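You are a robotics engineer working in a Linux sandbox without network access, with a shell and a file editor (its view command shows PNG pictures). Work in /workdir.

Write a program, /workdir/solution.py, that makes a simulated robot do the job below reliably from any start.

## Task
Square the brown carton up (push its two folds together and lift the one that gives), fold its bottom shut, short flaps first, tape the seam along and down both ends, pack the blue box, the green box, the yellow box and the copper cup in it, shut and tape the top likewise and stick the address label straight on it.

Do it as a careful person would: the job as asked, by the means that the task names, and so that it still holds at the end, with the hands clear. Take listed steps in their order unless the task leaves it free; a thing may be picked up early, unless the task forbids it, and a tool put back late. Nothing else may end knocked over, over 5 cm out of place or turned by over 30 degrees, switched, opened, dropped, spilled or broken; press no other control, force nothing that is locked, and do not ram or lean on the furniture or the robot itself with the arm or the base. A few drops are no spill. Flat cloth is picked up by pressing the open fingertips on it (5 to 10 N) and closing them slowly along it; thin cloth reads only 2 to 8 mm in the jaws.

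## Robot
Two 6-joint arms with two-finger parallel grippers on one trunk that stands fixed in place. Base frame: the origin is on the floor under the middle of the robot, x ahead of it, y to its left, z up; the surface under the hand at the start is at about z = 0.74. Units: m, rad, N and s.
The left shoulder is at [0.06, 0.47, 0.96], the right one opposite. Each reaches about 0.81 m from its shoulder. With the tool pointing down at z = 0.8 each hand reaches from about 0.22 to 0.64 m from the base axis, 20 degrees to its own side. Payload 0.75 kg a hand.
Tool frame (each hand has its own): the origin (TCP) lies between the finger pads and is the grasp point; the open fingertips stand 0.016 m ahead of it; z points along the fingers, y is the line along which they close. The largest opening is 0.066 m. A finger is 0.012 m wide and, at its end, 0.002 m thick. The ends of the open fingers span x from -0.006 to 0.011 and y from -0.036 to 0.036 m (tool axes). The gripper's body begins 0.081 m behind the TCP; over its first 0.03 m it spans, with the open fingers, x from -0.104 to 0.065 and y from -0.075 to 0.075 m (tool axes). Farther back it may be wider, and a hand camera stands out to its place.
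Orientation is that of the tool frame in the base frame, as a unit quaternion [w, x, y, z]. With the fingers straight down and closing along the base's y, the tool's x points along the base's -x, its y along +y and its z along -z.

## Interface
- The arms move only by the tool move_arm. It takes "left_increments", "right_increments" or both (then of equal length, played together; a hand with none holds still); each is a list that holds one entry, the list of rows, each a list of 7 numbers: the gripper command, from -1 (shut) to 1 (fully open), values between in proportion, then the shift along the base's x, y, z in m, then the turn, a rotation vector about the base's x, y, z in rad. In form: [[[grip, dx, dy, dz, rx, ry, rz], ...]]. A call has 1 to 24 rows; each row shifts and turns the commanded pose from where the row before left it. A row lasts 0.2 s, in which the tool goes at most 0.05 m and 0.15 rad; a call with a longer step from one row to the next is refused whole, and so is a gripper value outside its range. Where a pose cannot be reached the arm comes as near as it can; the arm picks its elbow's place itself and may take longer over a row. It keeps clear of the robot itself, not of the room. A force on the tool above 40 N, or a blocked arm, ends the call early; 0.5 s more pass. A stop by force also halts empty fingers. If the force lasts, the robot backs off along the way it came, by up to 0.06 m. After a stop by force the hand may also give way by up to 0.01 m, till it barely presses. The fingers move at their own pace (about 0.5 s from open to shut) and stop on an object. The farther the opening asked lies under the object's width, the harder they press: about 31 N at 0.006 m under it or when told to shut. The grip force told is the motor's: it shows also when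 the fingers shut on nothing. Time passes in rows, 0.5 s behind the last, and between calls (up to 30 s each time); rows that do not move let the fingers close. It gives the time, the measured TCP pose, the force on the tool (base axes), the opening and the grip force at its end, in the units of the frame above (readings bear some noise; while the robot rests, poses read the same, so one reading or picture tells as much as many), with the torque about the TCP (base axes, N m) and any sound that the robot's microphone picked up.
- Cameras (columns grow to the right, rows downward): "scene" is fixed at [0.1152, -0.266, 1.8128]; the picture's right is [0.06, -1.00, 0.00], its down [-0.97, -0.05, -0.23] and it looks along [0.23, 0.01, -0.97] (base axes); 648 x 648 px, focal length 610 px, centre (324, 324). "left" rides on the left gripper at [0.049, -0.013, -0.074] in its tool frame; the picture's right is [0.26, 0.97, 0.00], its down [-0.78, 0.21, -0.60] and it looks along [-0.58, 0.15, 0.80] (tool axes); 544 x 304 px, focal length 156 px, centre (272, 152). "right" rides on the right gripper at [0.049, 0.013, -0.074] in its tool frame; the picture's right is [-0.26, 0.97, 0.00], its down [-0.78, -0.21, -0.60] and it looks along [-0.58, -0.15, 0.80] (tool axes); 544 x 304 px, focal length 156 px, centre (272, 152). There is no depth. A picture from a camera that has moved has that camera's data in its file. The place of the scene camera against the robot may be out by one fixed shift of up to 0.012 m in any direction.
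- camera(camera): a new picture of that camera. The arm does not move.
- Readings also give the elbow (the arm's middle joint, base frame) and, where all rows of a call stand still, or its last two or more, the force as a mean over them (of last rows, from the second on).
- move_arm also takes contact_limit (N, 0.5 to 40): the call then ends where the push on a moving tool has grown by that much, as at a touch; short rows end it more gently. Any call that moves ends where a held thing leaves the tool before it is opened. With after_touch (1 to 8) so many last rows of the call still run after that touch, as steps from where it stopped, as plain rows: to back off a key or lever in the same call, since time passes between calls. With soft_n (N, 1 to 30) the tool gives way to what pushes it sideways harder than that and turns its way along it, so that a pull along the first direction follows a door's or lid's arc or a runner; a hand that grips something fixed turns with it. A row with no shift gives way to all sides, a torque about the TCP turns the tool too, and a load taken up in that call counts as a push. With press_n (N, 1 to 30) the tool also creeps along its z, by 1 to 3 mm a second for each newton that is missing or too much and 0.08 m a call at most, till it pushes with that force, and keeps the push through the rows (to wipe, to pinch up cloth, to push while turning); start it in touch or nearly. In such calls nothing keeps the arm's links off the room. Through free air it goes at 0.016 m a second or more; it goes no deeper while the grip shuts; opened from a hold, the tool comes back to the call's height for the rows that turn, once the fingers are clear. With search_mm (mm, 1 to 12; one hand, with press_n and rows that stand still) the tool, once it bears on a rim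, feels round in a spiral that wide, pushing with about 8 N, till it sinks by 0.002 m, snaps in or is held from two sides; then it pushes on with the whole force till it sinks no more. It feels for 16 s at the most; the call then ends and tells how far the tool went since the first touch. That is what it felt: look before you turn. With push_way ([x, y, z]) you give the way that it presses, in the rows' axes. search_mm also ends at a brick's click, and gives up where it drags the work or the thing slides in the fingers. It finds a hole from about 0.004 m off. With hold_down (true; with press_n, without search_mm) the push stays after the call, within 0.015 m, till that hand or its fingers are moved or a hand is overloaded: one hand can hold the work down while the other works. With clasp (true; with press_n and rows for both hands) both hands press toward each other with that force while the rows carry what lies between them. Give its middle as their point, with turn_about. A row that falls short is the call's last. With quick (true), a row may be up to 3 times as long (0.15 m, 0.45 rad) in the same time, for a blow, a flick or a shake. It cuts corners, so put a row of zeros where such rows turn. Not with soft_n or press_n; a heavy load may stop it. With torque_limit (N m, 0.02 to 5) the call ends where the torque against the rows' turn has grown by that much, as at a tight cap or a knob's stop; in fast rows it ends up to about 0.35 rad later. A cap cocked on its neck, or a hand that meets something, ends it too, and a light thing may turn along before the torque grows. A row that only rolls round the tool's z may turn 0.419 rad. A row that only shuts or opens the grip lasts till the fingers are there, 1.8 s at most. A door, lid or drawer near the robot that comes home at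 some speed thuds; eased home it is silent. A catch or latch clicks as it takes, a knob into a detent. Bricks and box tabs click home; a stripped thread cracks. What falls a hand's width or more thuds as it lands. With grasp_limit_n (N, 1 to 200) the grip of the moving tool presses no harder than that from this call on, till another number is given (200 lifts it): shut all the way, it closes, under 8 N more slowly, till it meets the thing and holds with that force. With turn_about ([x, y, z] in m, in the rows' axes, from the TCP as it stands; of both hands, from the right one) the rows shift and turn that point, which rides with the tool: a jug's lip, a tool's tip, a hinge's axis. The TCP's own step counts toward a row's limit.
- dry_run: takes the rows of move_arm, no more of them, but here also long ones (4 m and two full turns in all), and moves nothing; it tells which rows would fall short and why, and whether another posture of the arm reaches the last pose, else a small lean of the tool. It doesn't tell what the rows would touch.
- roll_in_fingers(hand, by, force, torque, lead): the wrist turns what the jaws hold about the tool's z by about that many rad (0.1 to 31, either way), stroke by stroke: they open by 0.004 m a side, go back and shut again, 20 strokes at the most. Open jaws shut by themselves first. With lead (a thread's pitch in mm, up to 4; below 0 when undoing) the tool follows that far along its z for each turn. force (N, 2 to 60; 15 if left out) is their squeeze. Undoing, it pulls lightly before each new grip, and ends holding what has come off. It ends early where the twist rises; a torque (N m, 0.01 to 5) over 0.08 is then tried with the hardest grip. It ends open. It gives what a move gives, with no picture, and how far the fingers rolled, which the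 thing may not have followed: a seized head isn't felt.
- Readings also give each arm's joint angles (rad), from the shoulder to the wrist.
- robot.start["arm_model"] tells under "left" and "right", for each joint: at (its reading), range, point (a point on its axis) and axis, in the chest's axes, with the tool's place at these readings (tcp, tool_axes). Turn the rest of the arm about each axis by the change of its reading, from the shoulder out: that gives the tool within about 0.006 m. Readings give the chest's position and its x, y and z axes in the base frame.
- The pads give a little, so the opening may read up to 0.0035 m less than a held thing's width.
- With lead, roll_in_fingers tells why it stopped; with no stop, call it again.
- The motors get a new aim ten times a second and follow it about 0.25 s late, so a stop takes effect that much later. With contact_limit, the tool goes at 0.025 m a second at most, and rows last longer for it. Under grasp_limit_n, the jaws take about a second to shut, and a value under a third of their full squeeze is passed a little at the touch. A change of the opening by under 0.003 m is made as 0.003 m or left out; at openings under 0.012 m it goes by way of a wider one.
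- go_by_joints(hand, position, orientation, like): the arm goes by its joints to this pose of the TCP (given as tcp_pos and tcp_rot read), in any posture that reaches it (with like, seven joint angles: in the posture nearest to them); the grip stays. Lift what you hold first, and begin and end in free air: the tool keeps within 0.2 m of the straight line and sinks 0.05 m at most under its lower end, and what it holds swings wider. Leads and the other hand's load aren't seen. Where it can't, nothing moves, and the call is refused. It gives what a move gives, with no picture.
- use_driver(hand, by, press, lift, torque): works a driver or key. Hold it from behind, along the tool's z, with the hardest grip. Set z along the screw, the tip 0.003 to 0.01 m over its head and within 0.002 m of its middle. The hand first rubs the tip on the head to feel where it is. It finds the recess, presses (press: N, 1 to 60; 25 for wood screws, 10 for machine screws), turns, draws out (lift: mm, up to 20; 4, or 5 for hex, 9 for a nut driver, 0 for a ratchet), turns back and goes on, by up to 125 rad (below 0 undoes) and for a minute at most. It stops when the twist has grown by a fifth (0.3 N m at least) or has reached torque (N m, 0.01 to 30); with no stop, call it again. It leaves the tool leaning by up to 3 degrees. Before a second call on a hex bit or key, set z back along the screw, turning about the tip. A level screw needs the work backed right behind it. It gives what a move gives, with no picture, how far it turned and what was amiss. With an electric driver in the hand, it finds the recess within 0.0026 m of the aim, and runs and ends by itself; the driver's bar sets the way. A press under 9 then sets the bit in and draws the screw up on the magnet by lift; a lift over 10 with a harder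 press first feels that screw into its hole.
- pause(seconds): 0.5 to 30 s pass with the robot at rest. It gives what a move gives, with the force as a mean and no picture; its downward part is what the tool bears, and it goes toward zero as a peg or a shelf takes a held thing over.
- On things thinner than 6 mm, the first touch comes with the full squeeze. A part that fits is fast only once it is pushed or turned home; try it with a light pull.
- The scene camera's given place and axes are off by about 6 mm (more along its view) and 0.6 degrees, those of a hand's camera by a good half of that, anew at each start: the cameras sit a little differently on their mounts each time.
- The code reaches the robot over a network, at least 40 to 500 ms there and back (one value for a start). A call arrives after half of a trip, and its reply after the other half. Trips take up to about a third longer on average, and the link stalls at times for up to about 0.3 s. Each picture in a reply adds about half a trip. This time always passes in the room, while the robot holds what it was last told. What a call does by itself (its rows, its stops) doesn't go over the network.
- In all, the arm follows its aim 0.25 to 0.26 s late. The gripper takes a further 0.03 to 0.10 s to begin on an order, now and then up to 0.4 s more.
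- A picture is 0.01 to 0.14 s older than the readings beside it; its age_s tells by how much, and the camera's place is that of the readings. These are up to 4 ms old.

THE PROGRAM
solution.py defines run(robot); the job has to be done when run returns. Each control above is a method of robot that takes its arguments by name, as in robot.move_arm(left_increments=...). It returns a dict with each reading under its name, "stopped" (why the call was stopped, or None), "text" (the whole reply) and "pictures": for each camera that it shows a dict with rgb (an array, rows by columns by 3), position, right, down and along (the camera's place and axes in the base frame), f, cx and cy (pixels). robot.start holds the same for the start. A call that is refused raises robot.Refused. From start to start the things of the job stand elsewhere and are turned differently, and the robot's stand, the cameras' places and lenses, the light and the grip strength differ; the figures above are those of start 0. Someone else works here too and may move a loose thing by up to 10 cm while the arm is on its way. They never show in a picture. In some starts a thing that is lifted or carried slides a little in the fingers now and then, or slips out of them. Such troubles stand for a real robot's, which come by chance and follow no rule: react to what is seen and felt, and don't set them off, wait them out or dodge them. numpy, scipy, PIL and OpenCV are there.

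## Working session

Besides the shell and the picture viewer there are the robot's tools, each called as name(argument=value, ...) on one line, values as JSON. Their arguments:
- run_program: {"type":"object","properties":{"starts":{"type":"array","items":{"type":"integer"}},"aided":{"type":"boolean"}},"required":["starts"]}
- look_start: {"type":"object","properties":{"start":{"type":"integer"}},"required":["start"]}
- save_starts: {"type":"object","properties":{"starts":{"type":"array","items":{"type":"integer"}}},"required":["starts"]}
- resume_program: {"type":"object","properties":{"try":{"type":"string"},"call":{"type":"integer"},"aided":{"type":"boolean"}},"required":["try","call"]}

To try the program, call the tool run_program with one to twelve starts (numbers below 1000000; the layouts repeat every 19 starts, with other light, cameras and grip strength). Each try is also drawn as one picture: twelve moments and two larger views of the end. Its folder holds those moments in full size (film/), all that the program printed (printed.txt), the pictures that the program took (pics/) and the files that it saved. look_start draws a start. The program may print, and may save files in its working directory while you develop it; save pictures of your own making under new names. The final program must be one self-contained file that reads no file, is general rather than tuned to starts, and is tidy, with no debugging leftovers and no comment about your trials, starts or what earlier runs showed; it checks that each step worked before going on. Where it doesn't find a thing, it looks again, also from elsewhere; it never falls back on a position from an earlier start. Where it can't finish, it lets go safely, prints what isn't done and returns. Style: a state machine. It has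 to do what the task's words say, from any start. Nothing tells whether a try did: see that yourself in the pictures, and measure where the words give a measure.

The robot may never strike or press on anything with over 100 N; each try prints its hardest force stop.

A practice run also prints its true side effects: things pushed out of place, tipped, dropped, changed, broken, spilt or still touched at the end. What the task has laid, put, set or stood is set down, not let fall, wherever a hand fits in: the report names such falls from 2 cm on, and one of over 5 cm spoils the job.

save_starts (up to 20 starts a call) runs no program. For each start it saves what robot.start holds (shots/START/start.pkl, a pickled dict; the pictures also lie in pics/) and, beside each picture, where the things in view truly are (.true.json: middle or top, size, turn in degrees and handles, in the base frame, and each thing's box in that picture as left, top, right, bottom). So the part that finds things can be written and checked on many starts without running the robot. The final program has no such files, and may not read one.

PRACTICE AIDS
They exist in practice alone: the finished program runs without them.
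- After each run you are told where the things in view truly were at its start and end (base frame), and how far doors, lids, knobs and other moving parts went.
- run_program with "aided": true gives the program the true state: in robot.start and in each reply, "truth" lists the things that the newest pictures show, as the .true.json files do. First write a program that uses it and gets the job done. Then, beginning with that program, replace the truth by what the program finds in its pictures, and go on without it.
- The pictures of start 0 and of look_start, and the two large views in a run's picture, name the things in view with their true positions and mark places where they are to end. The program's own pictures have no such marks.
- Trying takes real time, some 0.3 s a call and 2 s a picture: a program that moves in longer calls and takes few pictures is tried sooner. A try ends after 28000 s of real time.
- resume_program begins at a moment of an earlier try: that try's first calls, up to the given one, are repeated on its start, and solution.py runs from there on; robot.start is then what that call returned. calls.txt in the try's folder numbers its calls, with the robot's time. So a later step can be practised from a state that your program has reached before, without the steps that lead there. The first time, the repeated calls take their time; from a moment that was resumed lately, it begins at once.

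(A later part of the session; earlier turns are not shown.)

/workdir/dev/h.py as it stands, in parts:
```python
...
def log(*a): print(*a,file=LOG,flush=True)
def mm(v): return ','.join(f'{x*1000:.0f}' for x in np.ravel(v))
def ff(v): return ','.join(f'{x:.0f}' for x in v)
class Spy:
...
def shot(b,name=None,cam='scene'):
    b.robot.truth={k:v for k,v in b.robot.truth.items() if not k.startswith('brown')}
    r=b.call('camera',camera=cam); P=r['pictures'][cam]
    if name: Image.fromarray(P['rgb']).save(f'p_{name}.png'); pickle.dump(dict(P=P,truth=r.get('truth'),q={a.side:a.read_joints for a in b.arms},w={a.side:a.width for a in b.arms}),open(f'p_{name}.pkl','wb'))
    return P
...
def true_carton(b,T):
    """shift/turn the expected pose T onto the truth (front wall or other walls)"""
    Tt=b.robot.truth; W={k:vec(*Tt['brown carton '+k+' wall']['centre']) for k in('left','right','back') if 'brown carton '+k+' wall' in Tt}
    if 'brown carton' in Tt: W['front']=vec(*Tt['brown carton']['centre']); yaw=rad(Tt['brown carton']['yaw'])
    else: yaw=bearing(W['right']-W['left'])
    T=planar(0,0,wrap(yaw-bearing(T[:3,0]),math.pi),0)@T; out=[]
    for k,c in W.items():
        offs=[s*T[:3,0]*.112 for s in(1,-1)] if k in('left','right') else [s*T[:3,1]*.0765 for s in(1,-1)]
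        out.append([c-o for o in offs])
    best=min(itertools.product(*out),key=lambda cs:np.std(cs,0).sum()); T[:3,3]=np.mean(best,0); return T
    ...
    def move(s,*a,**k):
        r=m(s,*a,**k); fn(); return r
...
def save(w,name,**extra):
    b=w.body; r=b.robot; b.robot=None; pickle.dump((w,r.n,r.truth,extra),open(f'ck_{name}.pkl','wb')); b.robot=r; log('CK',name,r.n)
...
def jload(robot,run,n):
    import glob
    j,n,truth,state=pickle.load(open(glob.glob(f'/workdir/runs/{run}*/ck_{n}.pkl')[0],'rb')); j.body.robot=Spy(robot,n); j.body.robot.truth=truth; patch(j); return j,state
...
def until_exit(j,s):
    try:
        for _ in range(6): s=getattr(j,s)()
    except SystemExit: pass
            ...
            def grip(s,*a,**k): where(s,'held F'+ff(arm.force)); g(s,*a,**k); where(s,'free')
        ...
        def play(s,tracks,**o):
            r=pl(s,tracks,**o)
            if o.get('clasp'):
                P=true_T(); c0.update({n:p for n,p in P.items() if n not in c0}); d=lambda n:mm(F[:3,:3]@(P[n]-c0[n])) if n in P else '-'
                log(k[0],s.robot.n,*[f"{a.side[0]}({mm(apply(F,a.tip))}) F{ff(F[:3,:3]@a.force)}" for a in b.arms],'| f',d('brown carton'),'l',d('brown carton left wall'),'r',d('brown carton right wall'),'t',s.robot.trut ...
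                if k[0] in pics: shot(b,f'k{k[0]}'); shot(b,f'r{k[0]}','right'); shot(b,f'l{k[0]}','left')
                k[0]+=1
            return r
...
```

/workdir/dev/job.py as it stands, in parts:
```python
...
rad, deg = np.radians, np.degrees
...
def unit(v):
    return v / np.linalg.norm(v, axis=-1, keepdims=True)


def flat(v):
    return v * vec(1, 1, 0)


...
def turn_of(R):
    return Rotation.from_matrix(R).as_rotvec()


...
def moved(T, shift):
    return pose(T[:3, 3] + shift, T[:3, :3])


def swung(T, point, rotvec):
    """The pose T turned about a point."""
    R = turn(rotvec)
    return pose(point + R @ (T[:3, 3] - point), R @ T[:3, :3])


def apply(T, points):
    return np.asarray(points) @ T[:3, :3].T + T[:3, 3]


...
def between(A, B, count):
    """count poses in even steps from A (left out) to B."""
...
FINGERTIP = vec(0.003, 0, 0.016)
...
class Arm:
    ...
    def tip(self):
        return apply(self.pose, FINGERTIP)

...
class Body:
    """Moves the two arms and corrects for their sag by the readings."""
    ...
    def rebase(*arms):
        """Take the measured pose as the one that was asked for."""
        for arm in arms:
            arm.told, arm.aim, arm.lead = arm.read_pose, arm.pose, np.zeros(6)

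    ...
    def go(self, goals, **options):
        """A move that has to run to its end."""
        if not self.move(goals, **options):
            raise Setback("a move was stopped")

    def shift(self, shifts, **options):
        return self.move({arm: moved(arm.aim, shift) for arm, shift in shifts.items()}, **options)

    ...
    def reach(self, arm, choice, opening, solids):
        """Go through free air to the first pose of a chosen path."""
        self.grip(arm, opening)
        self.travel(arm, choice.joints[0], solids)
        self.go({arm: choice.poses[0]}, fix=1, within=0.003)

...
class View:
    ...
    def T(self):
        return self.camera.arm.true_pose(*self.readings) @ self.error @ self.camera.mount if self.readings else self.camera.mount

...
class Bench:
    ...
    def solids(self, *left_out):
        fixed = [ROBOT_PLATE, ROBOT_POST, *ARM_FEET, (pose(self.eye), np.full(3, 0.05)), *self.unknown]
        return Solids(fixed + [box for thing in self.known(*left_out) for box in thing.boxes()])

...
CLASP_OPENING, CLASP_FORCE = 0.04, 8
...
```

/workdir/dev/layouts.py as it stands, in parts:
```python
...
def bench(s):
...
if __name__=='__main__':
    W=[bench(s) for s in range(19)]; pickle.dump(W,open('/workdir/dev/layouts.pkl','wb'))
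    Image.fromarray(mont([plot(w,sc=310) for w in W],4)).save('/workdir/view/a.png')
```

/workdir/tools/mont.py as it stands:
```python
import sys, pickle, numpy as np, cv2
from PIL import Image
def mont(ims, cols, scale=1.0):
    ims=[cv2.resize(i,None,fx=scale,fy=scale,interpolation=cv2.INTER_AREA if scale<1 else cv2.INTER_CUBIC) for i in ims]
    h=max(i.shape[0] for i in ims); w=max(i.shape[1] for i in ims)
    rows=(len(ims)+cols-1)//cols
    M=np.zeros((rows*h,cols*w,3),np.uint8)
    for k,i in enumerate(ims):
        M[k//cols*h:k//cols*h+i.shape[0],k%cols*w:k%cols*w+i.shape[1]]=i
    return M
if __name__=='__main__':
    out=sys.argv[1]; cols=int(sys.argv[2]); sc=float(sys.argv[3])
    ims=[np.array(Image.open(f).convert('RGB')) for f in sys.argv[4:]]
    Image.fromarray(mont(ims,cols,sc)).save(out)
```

```bash
cd /workdir && cat runs/147*/log.txt; python3 tools/mont.py view/a.png 2 1 runs/147*/p_l.png runs/147*/p_r.png
```

```text
clasp 727 z 867,872 F -12,-21 gap 234 c 307,-239,875 91
clasp 730 z 872,873 F -7,-18 gap 234 c 309,-232,879 94
clasp 731 z 881,885 F -8,-19 gap 234 c 305,-237,867 90
clasp 732 z 887,890 F -7,-23 gap 234 c 300,-235,867 90
in 736 z 891,892 F -1,-9 gap 234 c 299,-233,867 90
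up 737 z 903,898 F -5,-13 gap 232 c 299,-229,871 90
in 738 z 908,902 F 6,-1 gap 232 c 298,-229,871 90
up 739 z 920,908 F 5,-3 gap 229 c 296,-217,867 90
up 741 z 928,920 F -2,-3 gap 226 c 294,-212,866 90
down 742 z 932,908 F 2,-1 gap 224 c 295,-213,866 90
up 743 z 928,920 F -0,-0 gap 225 c 294,-212,866 90
```

View /workdir/view/a.png

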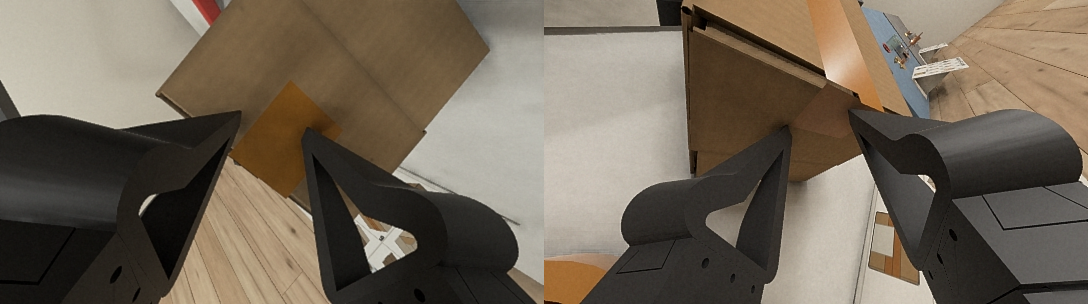

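```bash
cd /workdir && cat > solution.py <<'E'
import sys; sys.path.insert(0,'/workdir/dev')
from h import *
def run(robot):
    j,s=jload(robot,'145_start82',698); b=j.body; cl=Body.clasp
    def rep():
        c=b.robot.truth['brown carton']; ax=unit(b.left.tip-b.right.tip)
        return '%s/%s:%.0f,%d F%s'%(mm([b.left.tip[2]-.866]),mm([b.right.tip[2]-.866]),c['centre'][2]*1e3-866,c['tilt']-90,ff([-a.force@ax*a.sign for a in b.arms]))
    def clasp(s,goals,*a):
        g0={a:moved(T,-Z*0.006) for a,T in goals.items()}; ax=unit(b.left.tip-b.right.tip)
        def at(z,gap=0): return {a:moved(T,Z*z-a.sign*ax*gap) for a,T in g0.items()}
        def again():
            b.rebase(*b.arms); b.shift({a:-a.sign*ax*0.025 for a in b.arms},pace=0.005); b.go(at(0,.012),fix=2); b.go(at(0,.003),pace=.005,fix=1)
        for force in (8,0,16,0,8):
            out=[]
            if force:
                b.play({arm: np.tile(arm.aim, (8, 1, 1)) for arm in b.arms}, press_n=force, clasp=True)
                for z in (.01,.02,.03,.04,.02,0): cl(s,at(z),force,.005); out.append(rep())
            else:
                b.move(at(0,-.009),pace=.003)
                for z in (.01,.02,.03,.04,.02,0): b.move(at(z,-.009),pace=.003,fix=1,loose=ax); out.append(rep())
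            log(force,b.robot.n,' | '.join(out)); again()
        raise SystemExit
    Body.clasp=clasp; until_exit(j,s)
E
```

```text
(no output)
```

resume_program(try="145_start82", call=698, aided=true)

```text
start 82: the program crashed; ended at 1253 s after 64 calls; force stops 0; side effects: none; picture: runs/148_start82/film.png
truly, at the start (base frame, m): blue box middle [0.508, 0.161, 0.756], turned -2.0 degrees; brown carton inside top [0.359, -0.08, 0.818], turned -85.0 degrees; green box middle [0.279, 0.096, 0.754], turned -139.0 degrees; yellow box middle [0.394, 0.172, 0.752], turned 152.0 degrees; copper cup middle [0.222, 0.193, 0.761], turned -90.0 degrees; address label middle [0.4, 0.306, 0.815], turned -93.0 degrees; brown carton back wall middle [0.416, -0.225, 0.751], turned to 178.0 degrees (shut 90.0, open 0.0); brown carton left wall middle [0.401, -0.041, 0.748], turned to 2.0 degrees (shut 90.0, open 0.0); brown carton front bottom flap middle [0.315, -0.084, 0.742], turned to 0.0 degrees (shut 90.0, open 0.0); brown carton back bottom flap middle [0.328, -0.233, 0.751], turned to 0.0 degrees (shut 90.0, open 0.0); brown carton left bottom flap middle [0.316, -0.048, 0.748], turned to 0.0 degrees (shut 90.0, open 0.0); brown carton front top flap middle [0.492, -0.069, 0.742], turned to 0.0 degrees (shut 90.0, open 0.0); brown carton back top flap middle [0.505, -0.218, 0.751], turned to 0.0 degrees (shut 90.0, open 0.0); brown carton left top flap middle [0.486, -0.034, 0.748], turned to 0.0 degrees (shut 90.0, open 0.0); label feeder middle [0.426, 0.305, 0.777], turned -93.0 degrees; red tape gun middle [0.375, -0.423, 0.769], turned 1.0 degrees
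truly, at the end (base frame, m): brown carton middle [0.314, -0.229, 0.866], turned -45.0 degrees; blue box middle [0.508, 0.161, 0.756], turned -2.0 degrees; brown carton inside top [0.369, -0.175, 0.911], turned -45.0 degrees; green box middle [0.558, 0.277, 0.754], turned -180.0 degrees; yellow box middle [0.293, 0.278, 0.752], turned -1.0 degrees; copper cup middle [0.222, 0.193, 0.761], turned -90.0 degrees; address label middle [0.4, 0.306, 0.815], turned -93.0 degrees; brown carton right wall middle [0.45, -0.257, 0.866], turned to 87.4 degrees (shut 90.0, open 0.0); brown carton left wall middle [0.293, -0.097, 0.866], turned to 87.4 degrees (shut 90.0, open 0.0); brown carton right bottom flap middle [0.424, -0.228, 0.913], turned to 89.7 degrees (shut 90.0, open 0.0); brown carton left top flap middle [0.293, -0.097, 0.782], turned to 0.0 degrees (shut 90.0, open 0.0); brown carton left bottom flap middle [0.318, -0.126, 0.913], turned to 89.7 degrees (shut 90.0, open 0.0); brown carton right top flap middle [0.45, -0.257, 0.782], turned to -0.0 degrees (shut 90.0, open 0.0); brown carton front bottom flap middle [0.342, -0.202, 0.917], turned to 90.0 degrees (shut 90.0, open 0.0); red tape gun middle [0.382, -0.44, 0.769], turned -9.0 degrees; brown carton back bottom flap middle [0.401, -0.152, 0.917], turned to 89.9 degrees (shut 90.0, open 0.0)
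truly, parts that move: brown carton back wall turns from 90 (shut) to 0 (open) degrees: 178 at the start, 92.5 to 178 on the way, 92.5 at the end; brown carton left wall turns from 90 (shut) to 0 (open) degrees: 2 at the start, 2 to 87.5 on the way, 87.4 at the end; brown carton front bottom flap turns from 90 (shut) to 0 (open) degrees: 0 at the start, 0 to 90.2 on the way, 90 at the end; brown carton back bottom flap turns from 90 (shut) to 0 (open) degrees: 0 at the start, 0 to 90.3 on the way, 89.9 at the end; brown carton left bottom flap turns from 90 (shut) to 0 (open) degrees: 0 at the start, 0 to 90 on the way, 89.7 at the end; brown carton front top flap turns from 90 (shut) to 0 (open) degrees: 0 at the start, 0 to 0.3 on the way, -0 at the end; brown carton back top flap turns from 90 (shut) to 0 (open) degrees: 0 at the start, 0 to 0 on the way, 0 at the end; brown carton left top flap turns from 90 (shut) to 0 (open) degrees: 0 at the start, 0 to 0 on the way, 0 at the end
Traceback (most recent call last):
  File "solution.py", line 23, in run
    Body.clasp=clasp; until_exit(j,s)
                      ~~~~~~~~~~^^^^^
  File "/workdir/dev/h.py", line 245, in until_exit
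    for _ in range(6): s=getattr(j,s)()
                         ~~~~~~~~~~~~^^
  File "/workdir/dev/job.py", line 2645, in pack
    if bring(bench, UPRIGHT, range(-30, 11, 8), self.packing_worth):
       ~~~~~^^^^^^^^^^^^^^^^^^^^^^^^^^^^^^^^^^^^^^^^^^^^^^^^^^^^^^^
  File "/workdir/dev/job.py", line 1883, in bring
    lay_on_side(bench)
    ~~~~~~~~~~~^^^^^^^
  File "/workdir/dev/job.py", line 1853, in lay_on_side
    clasp_and_lead(bench, plan, path)
    ~~~~~~~~~~~~~~^^^^^^^^^^^^^^^^^^^
  File "/workdir/dev/job.py", line 1806, in clasp_and_lead
    body.clasp(hands(2, 0), CLASP_FORCE, 0.0025)
    ~~~~~~~~~~^^^^^^^^^^^^^^^^^^^^^^^^^^^^^^^^^^
  File "solution.py", line 17, in clasp
    for z in (.01,.02,.03,.04,.02,0): cl(s,at(z),force,.005); out.append(rep())
                                      ~~^^^^^^^^^^^^^^^^^^^^
  File "/workdir/dev/job.py", line 512, in clasp
    self.go(aims, pace=0.003, spin=0.025, press_n=force, clasp=True)
    ~~~~~~~^^^^^^^^^^^^^^^^^^^^^^^^^^^^^^^^^^^^^^^^^^^^^^^^^^^^^^^^^
  File "/workdir/dev/job.py", line 483, in go
    raise Setback("a move was stopped")
job.Setback: a move was stopped
```

```bash
cd /workdir && cat runs/148*/log.txt
```

```text
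8 730 3/10:15,4 F7,15 | 12/13:20,5 F11,18 | 23/25:31,5 F12,17 | 32/37:42,4 F15,18 | 17/17:21,4 F18,15 | -8/-2:1,0 F18,12
0 748 2/13:20,7 F2,5 | 14/17:27,11 F0,11 | 24/27:37,11 F4,13 | 33/37:49,14 F6,14 | 17/18:28,11 F12,4 | -7/-3:2,0 F10,7
  ! 761 move_arm stopped in row 3 (right hand): the arm was blocked (hand on something outside); the comman []
```

```bash
cd /workdir && grep -n "TAPE_\w* *=\|TAPE_\w*," src/*.py | head; cat > solution.py <<'E'
import sys; sys.path.insert(0,'/workdir/dev')
from h import *
def run(robot):
    j,s=jload(robot,'145_start82',698); b=j.body; cl=Body.clasp; J.CLASP_OPENING=0.02
    def rep():
        c=b.robot.truth['brown carton']; ax=unit(b.left.tip-b.right.tip)
        return '%s/%s:%.0f,%d F%s'%(mm([b.left.tip[2]-.866]),mm([b.right.tip[2]-.866]),c['centre'][2]*1e3-866,c['tilt']-90,ff([-a.force@ax*a.sign for a in b.arms]))
    def clasp(s,goals,*a):
        g0={a:moved(T,-Z*0.006) for a,T in goals.items()}; ax=unit(b.left.tip-b.right.tip); side=unit(flat(j.bench.carton.T[:3,3]-(b.left.tip+b.right.tip)/2)); side=unit(side-ax*(side@ax))
        def at(z,gap=0): return {a:moved(T,Z*(z+up)-a.sign*ax*gap+side*y) for a,T in g0.items()}
        def again():
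            b.rebase(*b.arms); b.shift({a:-a.sign*ax*0.02 for a in b.arms},pace=0.005); b.go(at(0,.012),fix=2); b.go(at(0,.003),pace=.005,fix=1)
        for y,up in ((.035,.015),(.035,-.035),(0.035,.015)):
            out=[]; again()
            b.play({arm: np.tile(arm.aim, (8, 1, 1)) for arm in b.arms}, press_n=8, clasp=True); shot(b,f'l{b.robot.n}','left'); shot(b,f'r{b.robot.n}','right')
            for z in (.01,.02,.03,.015,0): cl(s,at(z),8,.005); out.append(rep())
            log(y,up,b.robot.n,' | '.join(out))
        raise SystemExit
    Body.clasp=clasp; until_exit(j,s)
E
```

```text
(no output)
```

resume_program(try="145_start82", call=698, aided=true)

```text
start 82: the program crashed; ended at 1236 s after 58 calls; force stops 0; side effects: spares carton left is still touched; picture: runs/149_start82/film.png
truly, at the start (base frame, m): blue box middle [0.508, 0.161, 0.756], turned -2.0 degrees; brown carton inside top [0.359, -0.08, 0.818], turned -85.0 degrees; green box middle [0.279, 0.096, 0.754], turned -139.0 degrees; yellow box middle [0.394, 0.172, 0.752], turned 152.0 degrees; copper cup middle [0.222, 0.193, 0.761], turned -90.0 degrees; address label middle [0.4, 0.306, 0.815], turned -93.0 degrees; brown carton back wall middle [0.416, -0.225, 0.751], turned to 178.0 degrees (shut 90.0, open 0.0); brown carton left wall middle [0.401, -0.041, 0.748], turned to 2.0 degrees (shut 90.0, open 0.0); brown carton front bottom flap middle [0.315, -0.084, 0.742], turned to 0.0 degrees (shut 90.0, open 0.0); brown carton back bottom flap middle [0.328, -0.233, 0.751], turned to 0.0 degrees (shut 90.0, open 0.0); brown carton left bottom flap middle [0.316, -0.048, 0.748], turned to 0.0 degrees (shut 90.0, open 0.0); brown carton front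 top flap middle [0.492, -0.069, 0.742], turned to 0.0 degrees (shut 90.0, open 0.0); brown carton back top flap middle [0.505, -0.218, 0.751], turned to 0.0 degrees (shut 90.0, open 0.0); brown carton left top flap middle [0.486, -0.034, 0.748], turned to 0.0 degrees (shut 90.0, open 0.0); label feeder middle [0.426, 0.305, 0.777], turned -93.0 degrees; red tape gun middle [0.375, -0.423, 0.769], turned 1.0 degrees
truly, at the end (base frame, m): brown carton middle [0.304, -0.231, 0.866], turned -39.0 degrees; blue box middle [0.508, 0.161, 0.756], turned -2.0 degrees; brown carton inside top [0.353, -0.172, 0.911], turned -39.0 degrees; green box middle [0.558, 0.277, 0.754], turned -180.0 degrees; yellow box middle [0.293, 0.278, 0.752], turned -1.0 degrees; copper cup middle [0.222, 0.193, 0.761], turned -90.0 degrees; address label middle [0.4, 0.306, 0.815], turned -93.0 degrees; brown carton left wall middle [0.269, -0.103, 0.866], turned to 87.4 degrees (shut 90.0, open 0.0); brown carton right wall middle [0.442, -0.245, 0.866], turned to 87.4 degrees (shut 90.0, open 0.0); brown carton right top flap middle [0.442, -0.245, 0.782], turned to -0.0 degrees (shut 90.0, open 0.0); brown carton left top flap middle [0.269, -0.103, 0.782], turned to 0.0 degrees (shut 90.0, open 0.0); brown carton left bottom flap middle [0.298, -0.128, 0.913], turned to 89.8 degrees (shut 90.0, open 0.0); brown carton right bottom flap middle [0.414, -0.219, 0.913], turned to 89.8 degrees (shut 90.0, open 0.0); brown carton back wall middle [0.407, -0.117, 0.866], turned to 92.6 degrees (shut 90.0, open 0.0); brown carton back bottom flap middle [0.383, -0.146, 0.917], turned to 90.0 degrees (shut 90.0, open 0.0); brown carton front bottom flap middle [0.329, -0.202, 0.917], turned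 to 90.1 degrees (shut 90.0, open 0.0)
truly, parts that move: brown carton back wall turns from 90 (shut) to 0 (open) degrees: 178 at the start, 92.5 to 178 on the way, 92.6 at the end; brown carton left wall turns from 90 (shut) to 0 (open) degrees: 2 at the start, 2 to 87.5 on the way, 87.4 at the end; brown carton front bottom flap turns from 90 (shut) to 0 (open) degrees: 0 at the start, 0 to 90.2 on the way, 90.1 at the end; brown carton back bottom flap turns from 90 (shut) to 0 (open) degrees: 0 at the start, 0 to 90.3 on the way, 90 at the end; brown carton left bottom flap turns from 90 (shut) to 0 (open) degrees: 0 at the start, 0 to 90 on the way, 89.8 at the end; brown carton front top flap turns from 90 (shut) to 0 (open) degrees: 0 at the start, 0 to 0.3 on the way, 0.3 at the end; brown carton back top flap turns from 90 (shut) to 0 (open) degrees: 0 at the start, 0 to 0 on the way, 0 at the end; brown carton left top flap turns from 90 (shut) to 0 (open) degrees: 0 at the start, 0 to 0 on the way, 0 at the end
Traceback (most recent call last):
  File "solution.py", line 19, in run
    Body.clasp=clasp; until_exit(j,s)
                      ~~~~~~~~~~^^^^^
  File "/workdir/dev/h.py", line 245, in until_exit
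    for _ in range(6): s=getattr(j,s)()
                         ~~~~~~~~~~~~^^
  File "/workdir/dev/job.py", line 2645, in pack
    if bring(bench, UPRIGHT, range(-30, 11, 8), self.packing_worth):
       ~~~~~^^^^^^^^^^^^^^^^^^^^^^^^^^^^^^^^^^^^^^^^^^^^^^^^^^^^^^^
  File "/workdir/dev/job.py", line 1883, in bring
    lay_on_side(bench)
    ~~~~~~~~~~~^^^^^^^
  File "/workdir/dev/job.py", line 1853, in lay_on_side
    clasp_and_lead(bench, plan, path)
    ~~~~~~~~~~~~~~^^^^^^^^^^^^^^^^^^^
  File "/workdir/dev/job.py", line 1806, in clasp_and_lead
    body.clasp(hands(2, 0), CLASP_FORCE, 0.0025)
    ~~~~~~~~~~^^^^^^^^^^^^^^^^^^^^^^^^^^^^^^^^^^
  File "solution.py", line 14, in clasp
    out=[]; again()
            ~~~~~^^
  File "solution.py", line 12, in again
    b.rebase(*b.arms); b.shift({a:-a.sign*ax*0.02 for a in b.arms},pace=0.005); b.go(at(0,.012),fix=2); b.go(at(0,.003),pace=.005,fix=1)
                                                                                ~~~~^^^^^^^^^^^^^^^^^^
  File "/workdir/dev/job.py", line 483, in go
    raise Setback("a move was stopped")
job.Setback: a move was stopped
```

```bash
cd /workdir && cat runs/149*/log.txt; ls runs/149*/p_*.png
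```

```text
0.035 0.015 752 19/23:16,-1 F12,16 | 31/32:26,-1 F18,17 | 37/44:36,-1 F11,23 | 22/27:20,-1 F17,17 | 4/12:5,-1 F18,13
  ! 755 move_arm  ["left hand out of reach, approached as far as the arm can: row 1 (row 1: the arm would meet the robot's body; short by 0.016 m and 0.035 rad)"]
  ! 756 move_arm  ["left hand out of reach, approached as far as the arm can: row 1 (row 1: the arm would meet the robot's body; short by 0.004 m and 0.0 rad)"]
runs/149_start82/p_l727.png
runs/149_start82/p_r728.png
```

```bash
cd /workdir && cat > solution.py <<'E'
import sys; sys.path.insert(0,'/workdir/dev')
from h import *
def run(robot):
    j,s=jload(robot,'145_start82',698); b=j.body; cl=Body.clasp; lead=J.clasp_and_lead; P={}
    def rep():
        c=b.robot.truth['brown carton']; ax=unit(b.left.tip-b.right.tip)
        return '%s/%s:%.0f,%d F%s'%(mm([b.left.tip[2]-.866]),mm([b.right.tip[2]-.866]),c['centre'][2]*1e3-866,c['tilt']-90,ff([-a.force@ax*a.sign for a in b.arms]))
    def led(bench,plan,path): P.update(plan); lead(bench,plan,path)
    def clasp(s,goals,*a):
        ax=unit(b.left.tip-b.right.tip); g0={a:P[a].poses[1] for a in b.arms}
        def at(gap): return {a:moved(T,-a.sign*ax*gap) for a,T in g0.items()}
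        def again():
            b.rebase(*b.arms); b.shift({a:-a.sign*ax*0.02 for a in b.arms},pace=0.005); b.move(at(.012),fix=2); b.move(at(.003),pace=.005,fix=1)
            b.play({arm: np.tile(arm.aim, (8, 1, 1)) for arm in b.arms}, press_n=8, clasp=True)
        way={a:np.concatenate([P[a].poses[2:3],between(*P[a].poses[2:4],2),between(*P[a].poses[3:5],2)]) for a in b.arms}
        tip=lambda T:apply(T,FINGERTIP)
        log('d',*[mm(tip(way[a][-1])-tip(way[a][0])) for a in b.arms],*[ff(deg(turn_of(way[a][-1][:3,:3]@way[a][0][:3,:3].T))) for a in b.arms])
        modes=dict(shift=lambda a,k:moved(way[a][0],tip(way[a][k])-tip(way[a][0])),turn=lambda a,k:moved(way[a][k],flat(tip(way[a][0])-tip(way[a][k]))),both=lambda a,k:way[a][k])
        for name,f in modes.items():
            out=[]
            try:
                for k in (0,1,2,3,4,2,0): cl(s,{a:f(a,k) for a in b.arms},8,.005); out.append(rep())
                cl(s,g0,8,.005)
            except Setback as e: out.append(str(e))
            log(name,b.robot.n,' | '.join(out)); again()
        raise SystemExit
    Body.clasp=clasp; J.clasp_and_lead=led; until_exit(j,s)
E
```

```text
(no output)
```

resume_program(try="145_start82", call=698, aided=true)

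```text
start 82: the program ran to its end; ended at 1289 s after 84 calls; force stops 2, the hardest at 40 N; side effects: none; picture: runs/150_start82/film.png
truly, at the start (base frame, m): blue box middle [0.508, 0.161, 0.756], turned -2.0 degrees; brown carton inside top [0.359, -0.08, 0.818], turned -85.0 degrees; green box middle [0.279, 0.096, 0.754], turned -139.0 degrees; yellow box middle [0.394, 0.172, 0.752], turned 152.0 degrees; copper cup middle [0.222, 0.193, 0.761], turned -90.0 degrees; address label middle [0.4, 0.306, 0.815], turned -93.0 degrees; brown carton back wall middle [0.416, -0.225, 0.751], turned to 178.0 degrees (shut 90.0, open 0.0); brown carton left wall middle [0.401, -0.041, 0.748], turned to 2.0 degrees (shut 90.0, open 0.0); brown carton front bottom flap middle [0.315, -0.084, 0.742], turned to 0.0 degrees (shut 90.0, open 0.0); brown carton back bottom flap middle [0.328, -0.233, 0.751], turned to 0.0 degrees (shut 90.0, open 0.0); brown carton left bottom flap middle [0.316, -0.048, 0.748], turned to 0.0 degrees (shut 90.0, open 0.0); brown carton front top flap middle [0.492, -0.069, 0.742], turned to 0.0 degrees (shut 90.0, open 0.0); brown carton back top flap middle [0.505, -0.218, 0.751], turned to 0.0 degrees (shut 90.0, open 0.0); brown carton left top flap middle [0.486, -0.034, 0.748], turned to 0.0 degrees (shut 90.0, open 0.0); label feeder middle [0.426, 0.305, 0.777], turned -93.0 degrees; red tape gun middle [0.375, -0.423, 0.769], turned 1.0 degrees
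truly, at the end (base frame, m): brown carton middle [0.265, -0.282, 0.866], turned -41.0 degrees; blue box middle [0.508, 0.161, 0.756], turned -2.0 degrees; brown carton inside top [0.316, -0.225, 0.911], turned -41.0 degrees; green box middle [0.558, 0.277, 0.754], turned -180.0 degrees; yellow box middle [0.293, 0.278, 0.752], turned -1.0 degrees; copper cup middle [0.222, 0.193, 0.761], turned -90.0 degrees; address label middle [0.4, 0.306, 0.815], turned -93.0 degrees; brown carton right wall middle [0.402, -0.301, 0.866], turned to 87.4 degrees (shut 90.0, open 0.0); brown carton left wall middle [0.234, -0.153, 0.866], turned to 87.4 degrees (shut 90.0, open 0.0); brown carton left top flap middle [0.234, -0.153, 0.782], turned to 0.0 degrees (shut 90.0, open 0.0); brown carton right bottom flap middle [0.374, -0.274, 0.913], turned to 89.7 degrees (shut 90.0, open 0.0); brown carton right top flap middle [0.402, -0.301, 0.782], turned to -0.0 degrees (shut 90.0, open 0.0); brown carton left bottom flap middle [0.262, -0.179, 0.913], turned to 89.7 degrees (shut 90.0, open 0.0); brown carton back bottom flap middle [0.346, -0.2, 0.917], turned to 89.7 degrees (shut 90.0, open 0.0); brown carton back wall middle [0.371, -0.171, 0.866], turned to 92.6 degrees (shut 90.0, open 0.0); red tape gun middle [0.382, -0.44, 0.769], turned -9.0 degrees
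truly, parts that move: brown carton back wall turns from 90 (shut) to 0 (open) degrees: 178 at the start, 92.5 to 178 on the way, 92.6 at the end; brown carton left wall turns from 90 (shut) to 0 (open) degrees: 2 at the start, 2 to 87.5 on the way, 87.4 at the end; brown carton front bottom flap turns from 90 (shut) to 0 (open) degrees: 0 at the start, 0 to 90.2 on the way, 90 at the end; brown carton back bottom flap turns from 90 (shut) to 0 (open) degrees: 0 at the start, 0 to 90.3 on the way, 89.7 at the end; brown carton left bottom flap turns from 90 (shut) to 0 (open) degrees: 0 at the start, 0 to 90 on the way, 89.7 at the end; brown carton front top flap turns from 90 (shut) to 0 (open) degrees: 0 at the start, -0.7 to 0.3 on the way, -0.7 at the end; brown carton back top flap turns from 90 (shut) to 0 (open) degrees: 0 at the start, 0 to 0 on the way, 0 at the end; brown carton left top flap turns from 90 (shut) to 0 (open) degrees: 0 at the start, 0 to 0 on the way, 0 at the end
```

```bash
cd /workdir && cat runs/150*/log.txt
```

```text
d 14,27,28 5,16,26 -12,11,-4 -12,11,-4
shift 732 0/7:10,2 F8,15 | 10/9:14,2 F10,15 | 15/13:19,2 F9,17 | 23/20:25,3 F9,19 | 27/31:33,2 F6,24 | 16/17:22,2 F22,9 | -1/5:8,2 F20,13
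  ! 754 move_arm stopped in row 8 (right hand): the force on the tool passed its limit at 40 N (the reading []
turn 754 1/1:4,0 F13,11 | 6/15:21,7 F10,21 | 19/13:1,0 F12,20 | 20/24:1,0 F6,24 | 28/28:0,0 F7,23 | 14/24:3,0 F19,14 | a move was stopped
  ! 774 move_arm stopped in row 10 (right hand): the force on the tool passed its limit at 40 N (the readin []
both 774 -1/7:18,5 F9,15 | 8/8:27,9 F9,19 | 16/15:0,0 F7,20 | 21/23:0,0 F6,24 | 27/28:1,0 F4,24 | 14/25:7,0 F23,18 | a move was stopped
```

```bash
cd /workdir && python3 - <<'E'
s=open('solution.py').read()
i=s.index("        modes=dict"); k=s.index("        raise SystemExit")
s=s[:i]+'''        def pos(g,gap): b.move({a:moved(T,-a.sign*ax*gap) for a,T in g.items()},pace=.003,spin=.025,fix=1,loose=ax)
        out=[]
        for k in (0,1,2): cl(s,{a:way[a][k] for a in b.arms},8,.005); out.append(rep())
        shot(b,'k'); shot(b,'l','left'); shot(b,'r','right'); b.rebase(*b.arms)
        for d in (0.008,0.006):
            b.shift({a:a.sign*ax*d for a in b.arms},pace=.003); out.append('in '+rep()); b.shift({a:Z*.01 for a in b.arms},pace=.003); out.append('up '+rep())
        log('built-in',b.robot.n,' | '.join(out)); out=[]
        b.rebase(*b.arms); b.shift({a:-a.sign*ax*0.03 for a in b.arms},pace=0.005); b.move(at(.012),fix=2); b.move(at(.003),pace=.005,fix=1); b.move(at(-.009),pace=.003)
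        for k in (0,1,2,3,4): pos({a:way[a][k] for a in b.arms},-.009); out.append(rep())
        log('position',b.robot.n,' | '.join(out))
'''+s[k:]
open('solution.py','w').write(s)
E
```

```text
(no output)
```

resume_program(try="145_start82", call=698, aided=true)

```text
start 82: the program ran to its end; ended at 1234 s after 59 calls; force stops 0; side effects: none; picture: runs/151_start82/film.png
truly, at the start (base frame, m): blue box middle [0.508, 0.161, 0.756], turned -2.0 degrees; brown carton inside top [0.359, -0.08, 0.818], turned -85.0 degrees; green box middle [0.279, 0.096, 0.754], turned -139.0 degrees; yellow box middle [0.394, 0.172, 0.752], turned 152.0 degrees; copper cup middle [0.222, 0.193, 0.761], turned -90.0 degrees; address label middle [0.4, 0.306, 0.815], turned -93.0 degrees; brown carton back wall middle [0.416, -0.225, 0.751], turned to 178.0 degrees (shut 90.0, open 0.0); brown carton left wall middle [0.401, -0.041, 0.748], turned to 2.0 degrees (shut 90.0, open 0.0); brown carton front bottom flap middle [0.315, -0.084, 0.742], turned to 0.0 degrees (shut 90.0, open 0.0); brown carton back bottom flap middle [0.328, -0.233, 0.751], turned to 0.0 degrees (shut 90.0, open 0.0); brown carton left bottom flap middle [0.316, -0.048, 0.748], turned to 0.0 degrees (shut 90.0, open 0.0); brown carton front top flap middle [0.492, -0.069, 0.742], turned to 0.0 degrees (shut 90.0, open 0.0); brown carton back top flap middle [0.505, -0.218, 0.751], turned to 0.0 degrees (shut 90.0, open 0.0); brown carton left top flap middle [0.486, -0.034, 0.748], turned to 0.0 degrees (shut 90.0, open 0.0); label feeder middle [0.426, 0.305, 0.777], turned -93.0 degrees; red tape gun middle [0.375, -0.423, 0.769], turned 1.0 degrees
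truly, at the end (base frame, m): brown carton middle [0.299, -0.231, 0.866], turned -45.0 degrees; blue box middle [0.508, 0.161, 0.756], turned -2.0 degrees; brown carton inside top [0.354, -0.177, 0.911], turned -45.0 degrees; green box middle [0.558, 0.277, 0.754], turned -180.0 degrees; yellow box middle [0.293, 0.278, 0.752], turned -1.0 degrees; copper cup middle [0.222, 0.193, 0.761], turned -90.0 degrees; address label middle [0.4, 0.306, 0.815], turned -93.0 degrees; brown carton left wall middle [0.277, -0.1, 0.866], turned to 87.4 degrees (shut 90.0, open 0.0); brown carton right wall middle [0.435, -0.259, 0.866], turned to 87.4 degrees (shut 90.0, open 0.0); brown carton left bottom flap middle [0.303, -0.128, 0.913], turned to 89.8 degrees (shut 90.0, open 0.0); brown carton right bottom flap middle [0.409, -0.231, 0.913], turned to 89.8 degrees (shut 90.0, open 0.0); brown carton left top flap middle [0.277, -0.1, 0.782], turned to 0.0 degrees (shut 90.0, open 0.0); brown carton right top flap middle [0.435, -0.259, 0.782], turned to -0.0 degrees (shut 90.0, open 0.0); brown carton front bottom flap middle [0.326, -0.204, 0.917], turned to 90.1 degrees (shut 90.0, open 0.0); brown carton back bottom flap middle [0.386, -0.155, 0.917], turned to 90.0 degrees (shut 90.0, open 0.0); brown carton back wall middle [0.413, -0.128, 0.866], turned to 92.6 degrees (shut 90.0, open 0.0)
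truly, parts that move: brown carton back wall turns from 90 (shut) to 0 (open) degrees: 178 at the start, 92.5 to 178 on the way, 92.6 at the end; brown carton left wall turns from 90 (shut) to 0 (open) degrees: 2 at the start, 2 to 87.5 on the way, 87.4 at the end; brown carton front bottom flap turns from 90 (shut) to 0 (open) degrees: 0 at the start, 0 to 90.2 on the way, 90.1 at the end; brown carton back bottom flap turns from 90 (shut) to 0 (open) degrees: 0 at the start, 0 to 90.3 on the way, 90 at the end; brown carton left bottom flap turns from 90 (shut) to 0 (open) degrees: 0 at the start, 0 to 90 on the way, 89.8 at the end; brown carton front top flap turns from 90 (shut) to 0 (open) degrees: 0 at the start, 0 to 1.5 on the way, 1.3 at the end; brown carton back top flap turns from 90 (shut) to 0 (open) degrees: 0 at the start, 0 to 0 on the way, 0 at the end; brown carton left top flap turns from 90 (shut) to 0 (open) degrees: 0 at the start, 0 to 0 on the way, 0 at the end
```

```bash
cd /workdir && cat runs/151*/log.txt; python3 - <<'E'
from PIL import Image
import glob
d=glob.glob('/workdir/runs/151*')[0]
a=Image.open(d+'/p_k.png').crop((130,200,470,540)).resize((608,608),Image.LANCZOS); l=Image.open(d+'/p_l.png'); r=Image.open(d+'/p_r.png')
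o=Image.new('RGB',(608+544,608)); o.paste(a,(0,0)); o.paste(l,(608,0)); o.paste(r,(608,304)); o.save('/workdir/view/a.png')
E
```

```text
d 14,27,28 5,16,26 -12,11,-4 -12,11,-4
built-in 739 3/5:10,4 F11,13 | 7/11:15,3 F18,20 | 15/18:1,0 F7,20 | in 16/21:1,0 F31,33 | up 15/29:2,0 F25,29 | in 20/31:1,0 F37,39 | up 21/37:0,0 F29,33
position 756 -4/8:12,3 F7,9 | 7/11:21,8 F-0,10 | 17/17:1,0 F2,11 | 22/25:1,0 F3,17 | 29/29:2,0 F1,18
```

View /workdir/view/a.png

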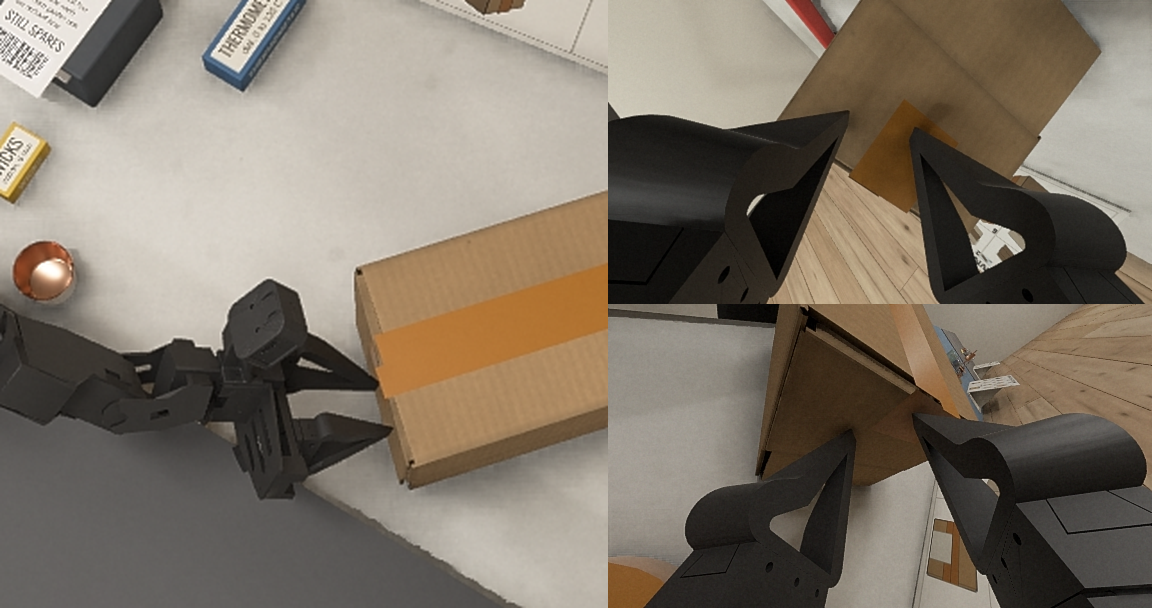

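```bash
cd /workdir && python3 tools/mont.py view/a.png 2 1 runs/149*/p_l727.png runs/149*/p_r728.png
```

```text
(no output)
```

View /workdir/view/a.png

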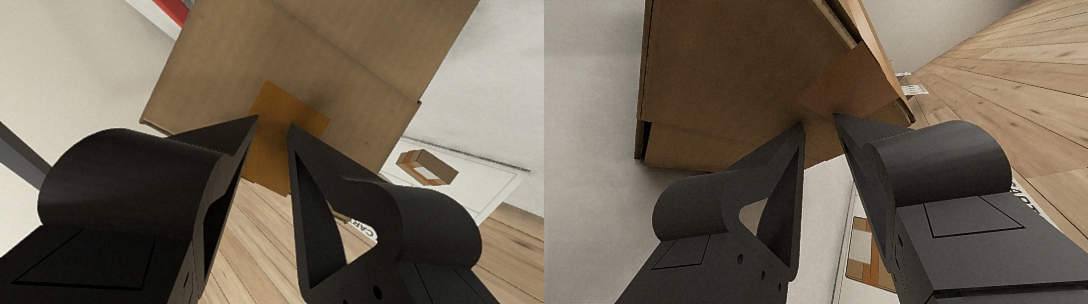

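```bash
cd /workdir && cat > solution.py <<'E'
import sys; sys.path.insert(0,'/workdir/dev')
from h import *
def run(robot):
    j,s=jload(robot,'145_start82',698); b=j.body; cl=Body.clasp; lead=J.clasp_and_lead; P={}; T0=[]
    def rep():
        c=b.robot.truth['brown carton']; ax=unit(b.left.tip-b.right.tip)
        return '%s/%s:%.0f,%d'%(mm([b.left.tip[2]-.866]),mm([b.right.tip[2]-.866]),c['centre'][2]*1e3-866,c['tilt']-90)
    def led(bench,plan,path):
        P.update(plan); T0.append(path[0])
        for arm, choice in plan.items(): b.reach(arm, choice, CLASP_OPENING, bench.solids())
        shot(b); E=true_carton(b,path[0].copy())
        tip=lambda T:apply(T,FINGERTIP)
        way0={a:np.concatenate([P[a].poses[1:3],between(*P[a].poses[2:4],2),between(*P[a].poses[3:5],2)]) for a in b.arms}
        for name in ('only left turns','only right turns','shut','one finger','other finger'):
            shot(b); D=true_carton(b,path[0].copy())@np.linalg.inv(E); way={a:D@way0[a] for a in b.arms}; ax=unit((way[b.left][0]-way[b.right][0])[:3,3])
            for a in b.arms:
                if name.startswith('only') and a.side not in name: way[a]=np.array([moved(way[a][0],tip(T)-tip(way[a][0])) for T in way[a]])
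                if 'finger' in name: way[a]=np.array([moved(swung(T,tip(T),T[:3,0]*rad(8 if 'one' in name else -8)),-a.sign*ax*.003) for T in way[a]])
                b.grip(a,0 if name=='shut' else CLASP_OPENING)
            at=lambda gap:{a:moved(way[a][0],-a.sign*ax*gap) for a in b.arms}; out=[]
            b.move(at(.012),fix=2); b.move(at(.003),pace=.005,fix=1); b.play({arm: np.tile(arm.aim, (8, 1, 1)) for arm in b.arms}, press_n=8, clasp=True)
            try:
                for k in (1,2,3,4,2,0):
                    cl(b,{a:way[a][k] for a in b.arms},8,.005); out.append(rep())
                    if k>2 and b.robot.truth['brown carton']['centre'][2]<.87: out.append('DROP'); break
            except Setback as e: out.append(str(e))
            log(name,b.robot.n,' | '.join(out)); b.rebase(*b.arms); b.shift({a:-a.sign*ax*0.025 for a in b.arms},pace=0.005)
        raise SystemExit
    J.clasp_and_lead=led; until_exit(j,s)
E
```

```text
(no output)
```

resume_program(try="145_start82", call=698, aided=true)

```text
start 82: the program ran to its end; ended at 1336 s after 119 calls; force stops 0; side effects: none; picture: runs/152_start82/film.png
truly, at the start (base frame, m): blue box middle [0.508, 0.161, 0.756], turned -2.0 degrees; brown carton inside top [0.359, -0.08, 0.818], turned -85.0 degrees; green box middle [0.279, 0.096, 0.754], turned -139.0 degrees; yellow box middle [0.394, 0.172, 0.752], turned 152.0 degrees; copper cup middle [0.222, 0.193, 0.761], turned -90.0 degrees; address label middle [0.4, 0.306, 0.815], turned -93.0 degrees; brown carton back wall middle [0.416, -0.225, 0.751], turned to 178.0 degrees (shut 90.0, open 0.0); brown carton left wall middle [0.401, -0.041, 0.748], turned to 2.0 degrees (shut 90.0, open 0.0); brown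 carton front bottom flap middle [0.315, -0.084, 0.742], turned to 0.0 degrees (shut 90.0, open 0.0); brown carton back bottom flap middle [0.328, -0.233, 0.751], turned to 0.0 degrees (shut 90.0, open 0.0); brown carton left bottom flap middle [0.316, -0.048, 0.748], turned to 0.0 degrees (shut 90.0, open 0.0); brown carton front top flap middle [0.492, -0.069, 0.742], turned to 0.0 degrees (shut 90.0, open 0.0); brown carton back top flap middle [0.505, -0.218, 0.751], turned to 0.0 degrees (shut 90.0, open 0.0); brown carton left top flap middle [0.486, -0.034, 0.748], turned to 0.0 degrees (shut 90.0, open 0.0); label feeder middle [0.426, 0.305, 0.777], turned -93.0 degrees; red tape gun middle [0.375, -0.423, 0.769], turned 1.0 degrees
truly, at the end (base frame, m): brown carton middle [0.296, -0.251, 0.866], turned -36.0 degrees; blue box middle [0.508, 0.161, 0.756], turned -2.0 degrees; brown carton inside top [0.341, -0.189, 0.911], turned -36.0 degrees; green box middle [0.558, 0.277, 0.754], turned -180.0 degrees; yellow box middle [0.293, 0.278, 0.752], turned -1.0 degrees; copper cup middle [0.222, 0.193, 0.761], turned -90.0 degrees; address label middle [0.4, 0.306, 0.815], turned -93.0 degrees; brown carton left wall middle [0.253, -0.125, 0.866], turned to 87.4 degrees (shut 90.0, open 0.0); brown carton right wall middle [0.434, -0.256, 0.866], turned to 87.4 degrees (shut 90.0, open 0.0); brown carton left top flap middle [0.253, -0.125, 0.782], turned to 0.0 degrees (shut 90.0, open 0.0); brown carton left bottom flap middle [0.283, -0.148, 0.913], turned to 89.7 degrees (shut 90.0, open 0.0); brown carton right bottom flap middle [0.404, -0.233, 0.913], turned to 89.7 degrees (shut 90.0, open 0.0); brown carton right top flap middle [0.434, -0.256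, 0.782], turned to -0.0 degrees (shut 90.0, open 0.0); brown carton front bottom flap middle [0.318, -0.22, 0.917], turned to 89.9 degrees (shut 90.0, open 0.0); brown carton back bottom flap middle [0.369, -0.161, 0.917], turned to 89.5 degrees (shut 90.0, open 0.0); brown carton back wall middle [0.391, -0.13, 0.866], turned to 92.6 degrees (shut 90.0, open 0.0)
truly, parts that move: brown carton back wall turns from 90 (shut) to 0 (open) degrees: 178 at the start, 92.5 to 178 on the way, 92.6 at the end; brown carton left wall turns from 90 (shut) to 0 (open) degrees: 2 at the start, 2 to 87.5 on the way, 87.4 at the end; brown carton front bottom flap turns from 90 (shut) to 0 (open) degrees: 0 at the start, 0 to 90.2 on the way, 89.9 at the end; brown carton back bottom flap turns from 90 (shut) to 0 (open) degrees: 0 at the start, 0 to 90.3 on the way, 89.5 at the end; brown carton left bottom flap turns from 90 (shut) to 0 (open) degrees: 0 at the start, 0 to 90 on the way, 89.7 at the end; brown carton front top flap turns from 90 (shut) to 0 (open) degrees: 0 at the start, 0 to 1.2 on the way, 1.1 at the end; brown carton back top flap turns from 90 (shut) to 0 (open) degrees: 0 at the start, 0 to 0 on the way, 0 at the end; brown carton left top flap turns from 90 (shut) to 0 (open) degrees: 0 at the start, 0 to 0 on the way, 0 at the end
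```

```bash
cd /workdir && cut -c1-200 runs/152*/log.txt
```

```text
only left turns 735 2/5:9,3 | 7/10:14,2 | 15/14:19,3 | 21/20:24,3 | 6/10:13,2 | -8/0:4,1
only right turns 750 -3/2:4,1 | 8/11:18,6 | 16/15:2,0 | DROP
shut 770 2/5:13,3 | 8/10:19,6 | 15/17:0,0 | DROP
one finger 795 1/4:10,0 | 8/10:11,0 | 15/15:10,0 | 20/24:12,0 | 8/7:5,0 | -11/2:12,0
other finger 816 1/6:25,7 | 7/9:33,10 | 14/17:45,15 | 23/24:56,20 | 5/11:35,11 | -7/-4:14,3
```

```bash
cd /workdir && python3 - <<'E'
s=open('solution.py').read()
s=s.replace("('only left turns','only right turns','shut','one finger','other finger')","('off tape','right on tape, straight','off tape open','low centre')")
i=s.index("                if name.startswith('only')"); k=s.index("            at=lambda")
s=s[:i]+'''                side=-np.sign(apply(np.linalg.inv(path[0]),tip(way0[a][0]))[1]); up=np.sign(path[0][2,2]); C=D@path[0]
                d={'off tape':(-.02,-.02),'off tape open':(-.015,-.025),'low centre':(.035,-.035)}.get(name,(.035,.025) if a is b.right else (.0,.0))
                shift=C[:3,1]*side*d[0]+Z*d[1]
                way[a]=np.array([moved(T,T[:3,:3]@way[a][0][:3,:3].T@shift) for T in way[a]])
                if a is b.left and d[1]<0: way[a]=np.array([moved(T,-Z*d[1]) for T in way[a]])
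                if 'straight' in name: way[a]=np.array([moved(way[a][0],Z*.007*k) for k in range(6)])
                b.grip(a,0.02 if 'open' in name else 0)
'''+s[k:]
s=s.replace("            try:\n                for k in (1,2,3,4,2,0)","            shot(b,'r'+name.replace(' ','').replace(',',''),'right')\n            try:\n                for k in (1,2,3,4,2,0)")
open('solution.py','w').write(s)
E
```

```text
(no output)
```

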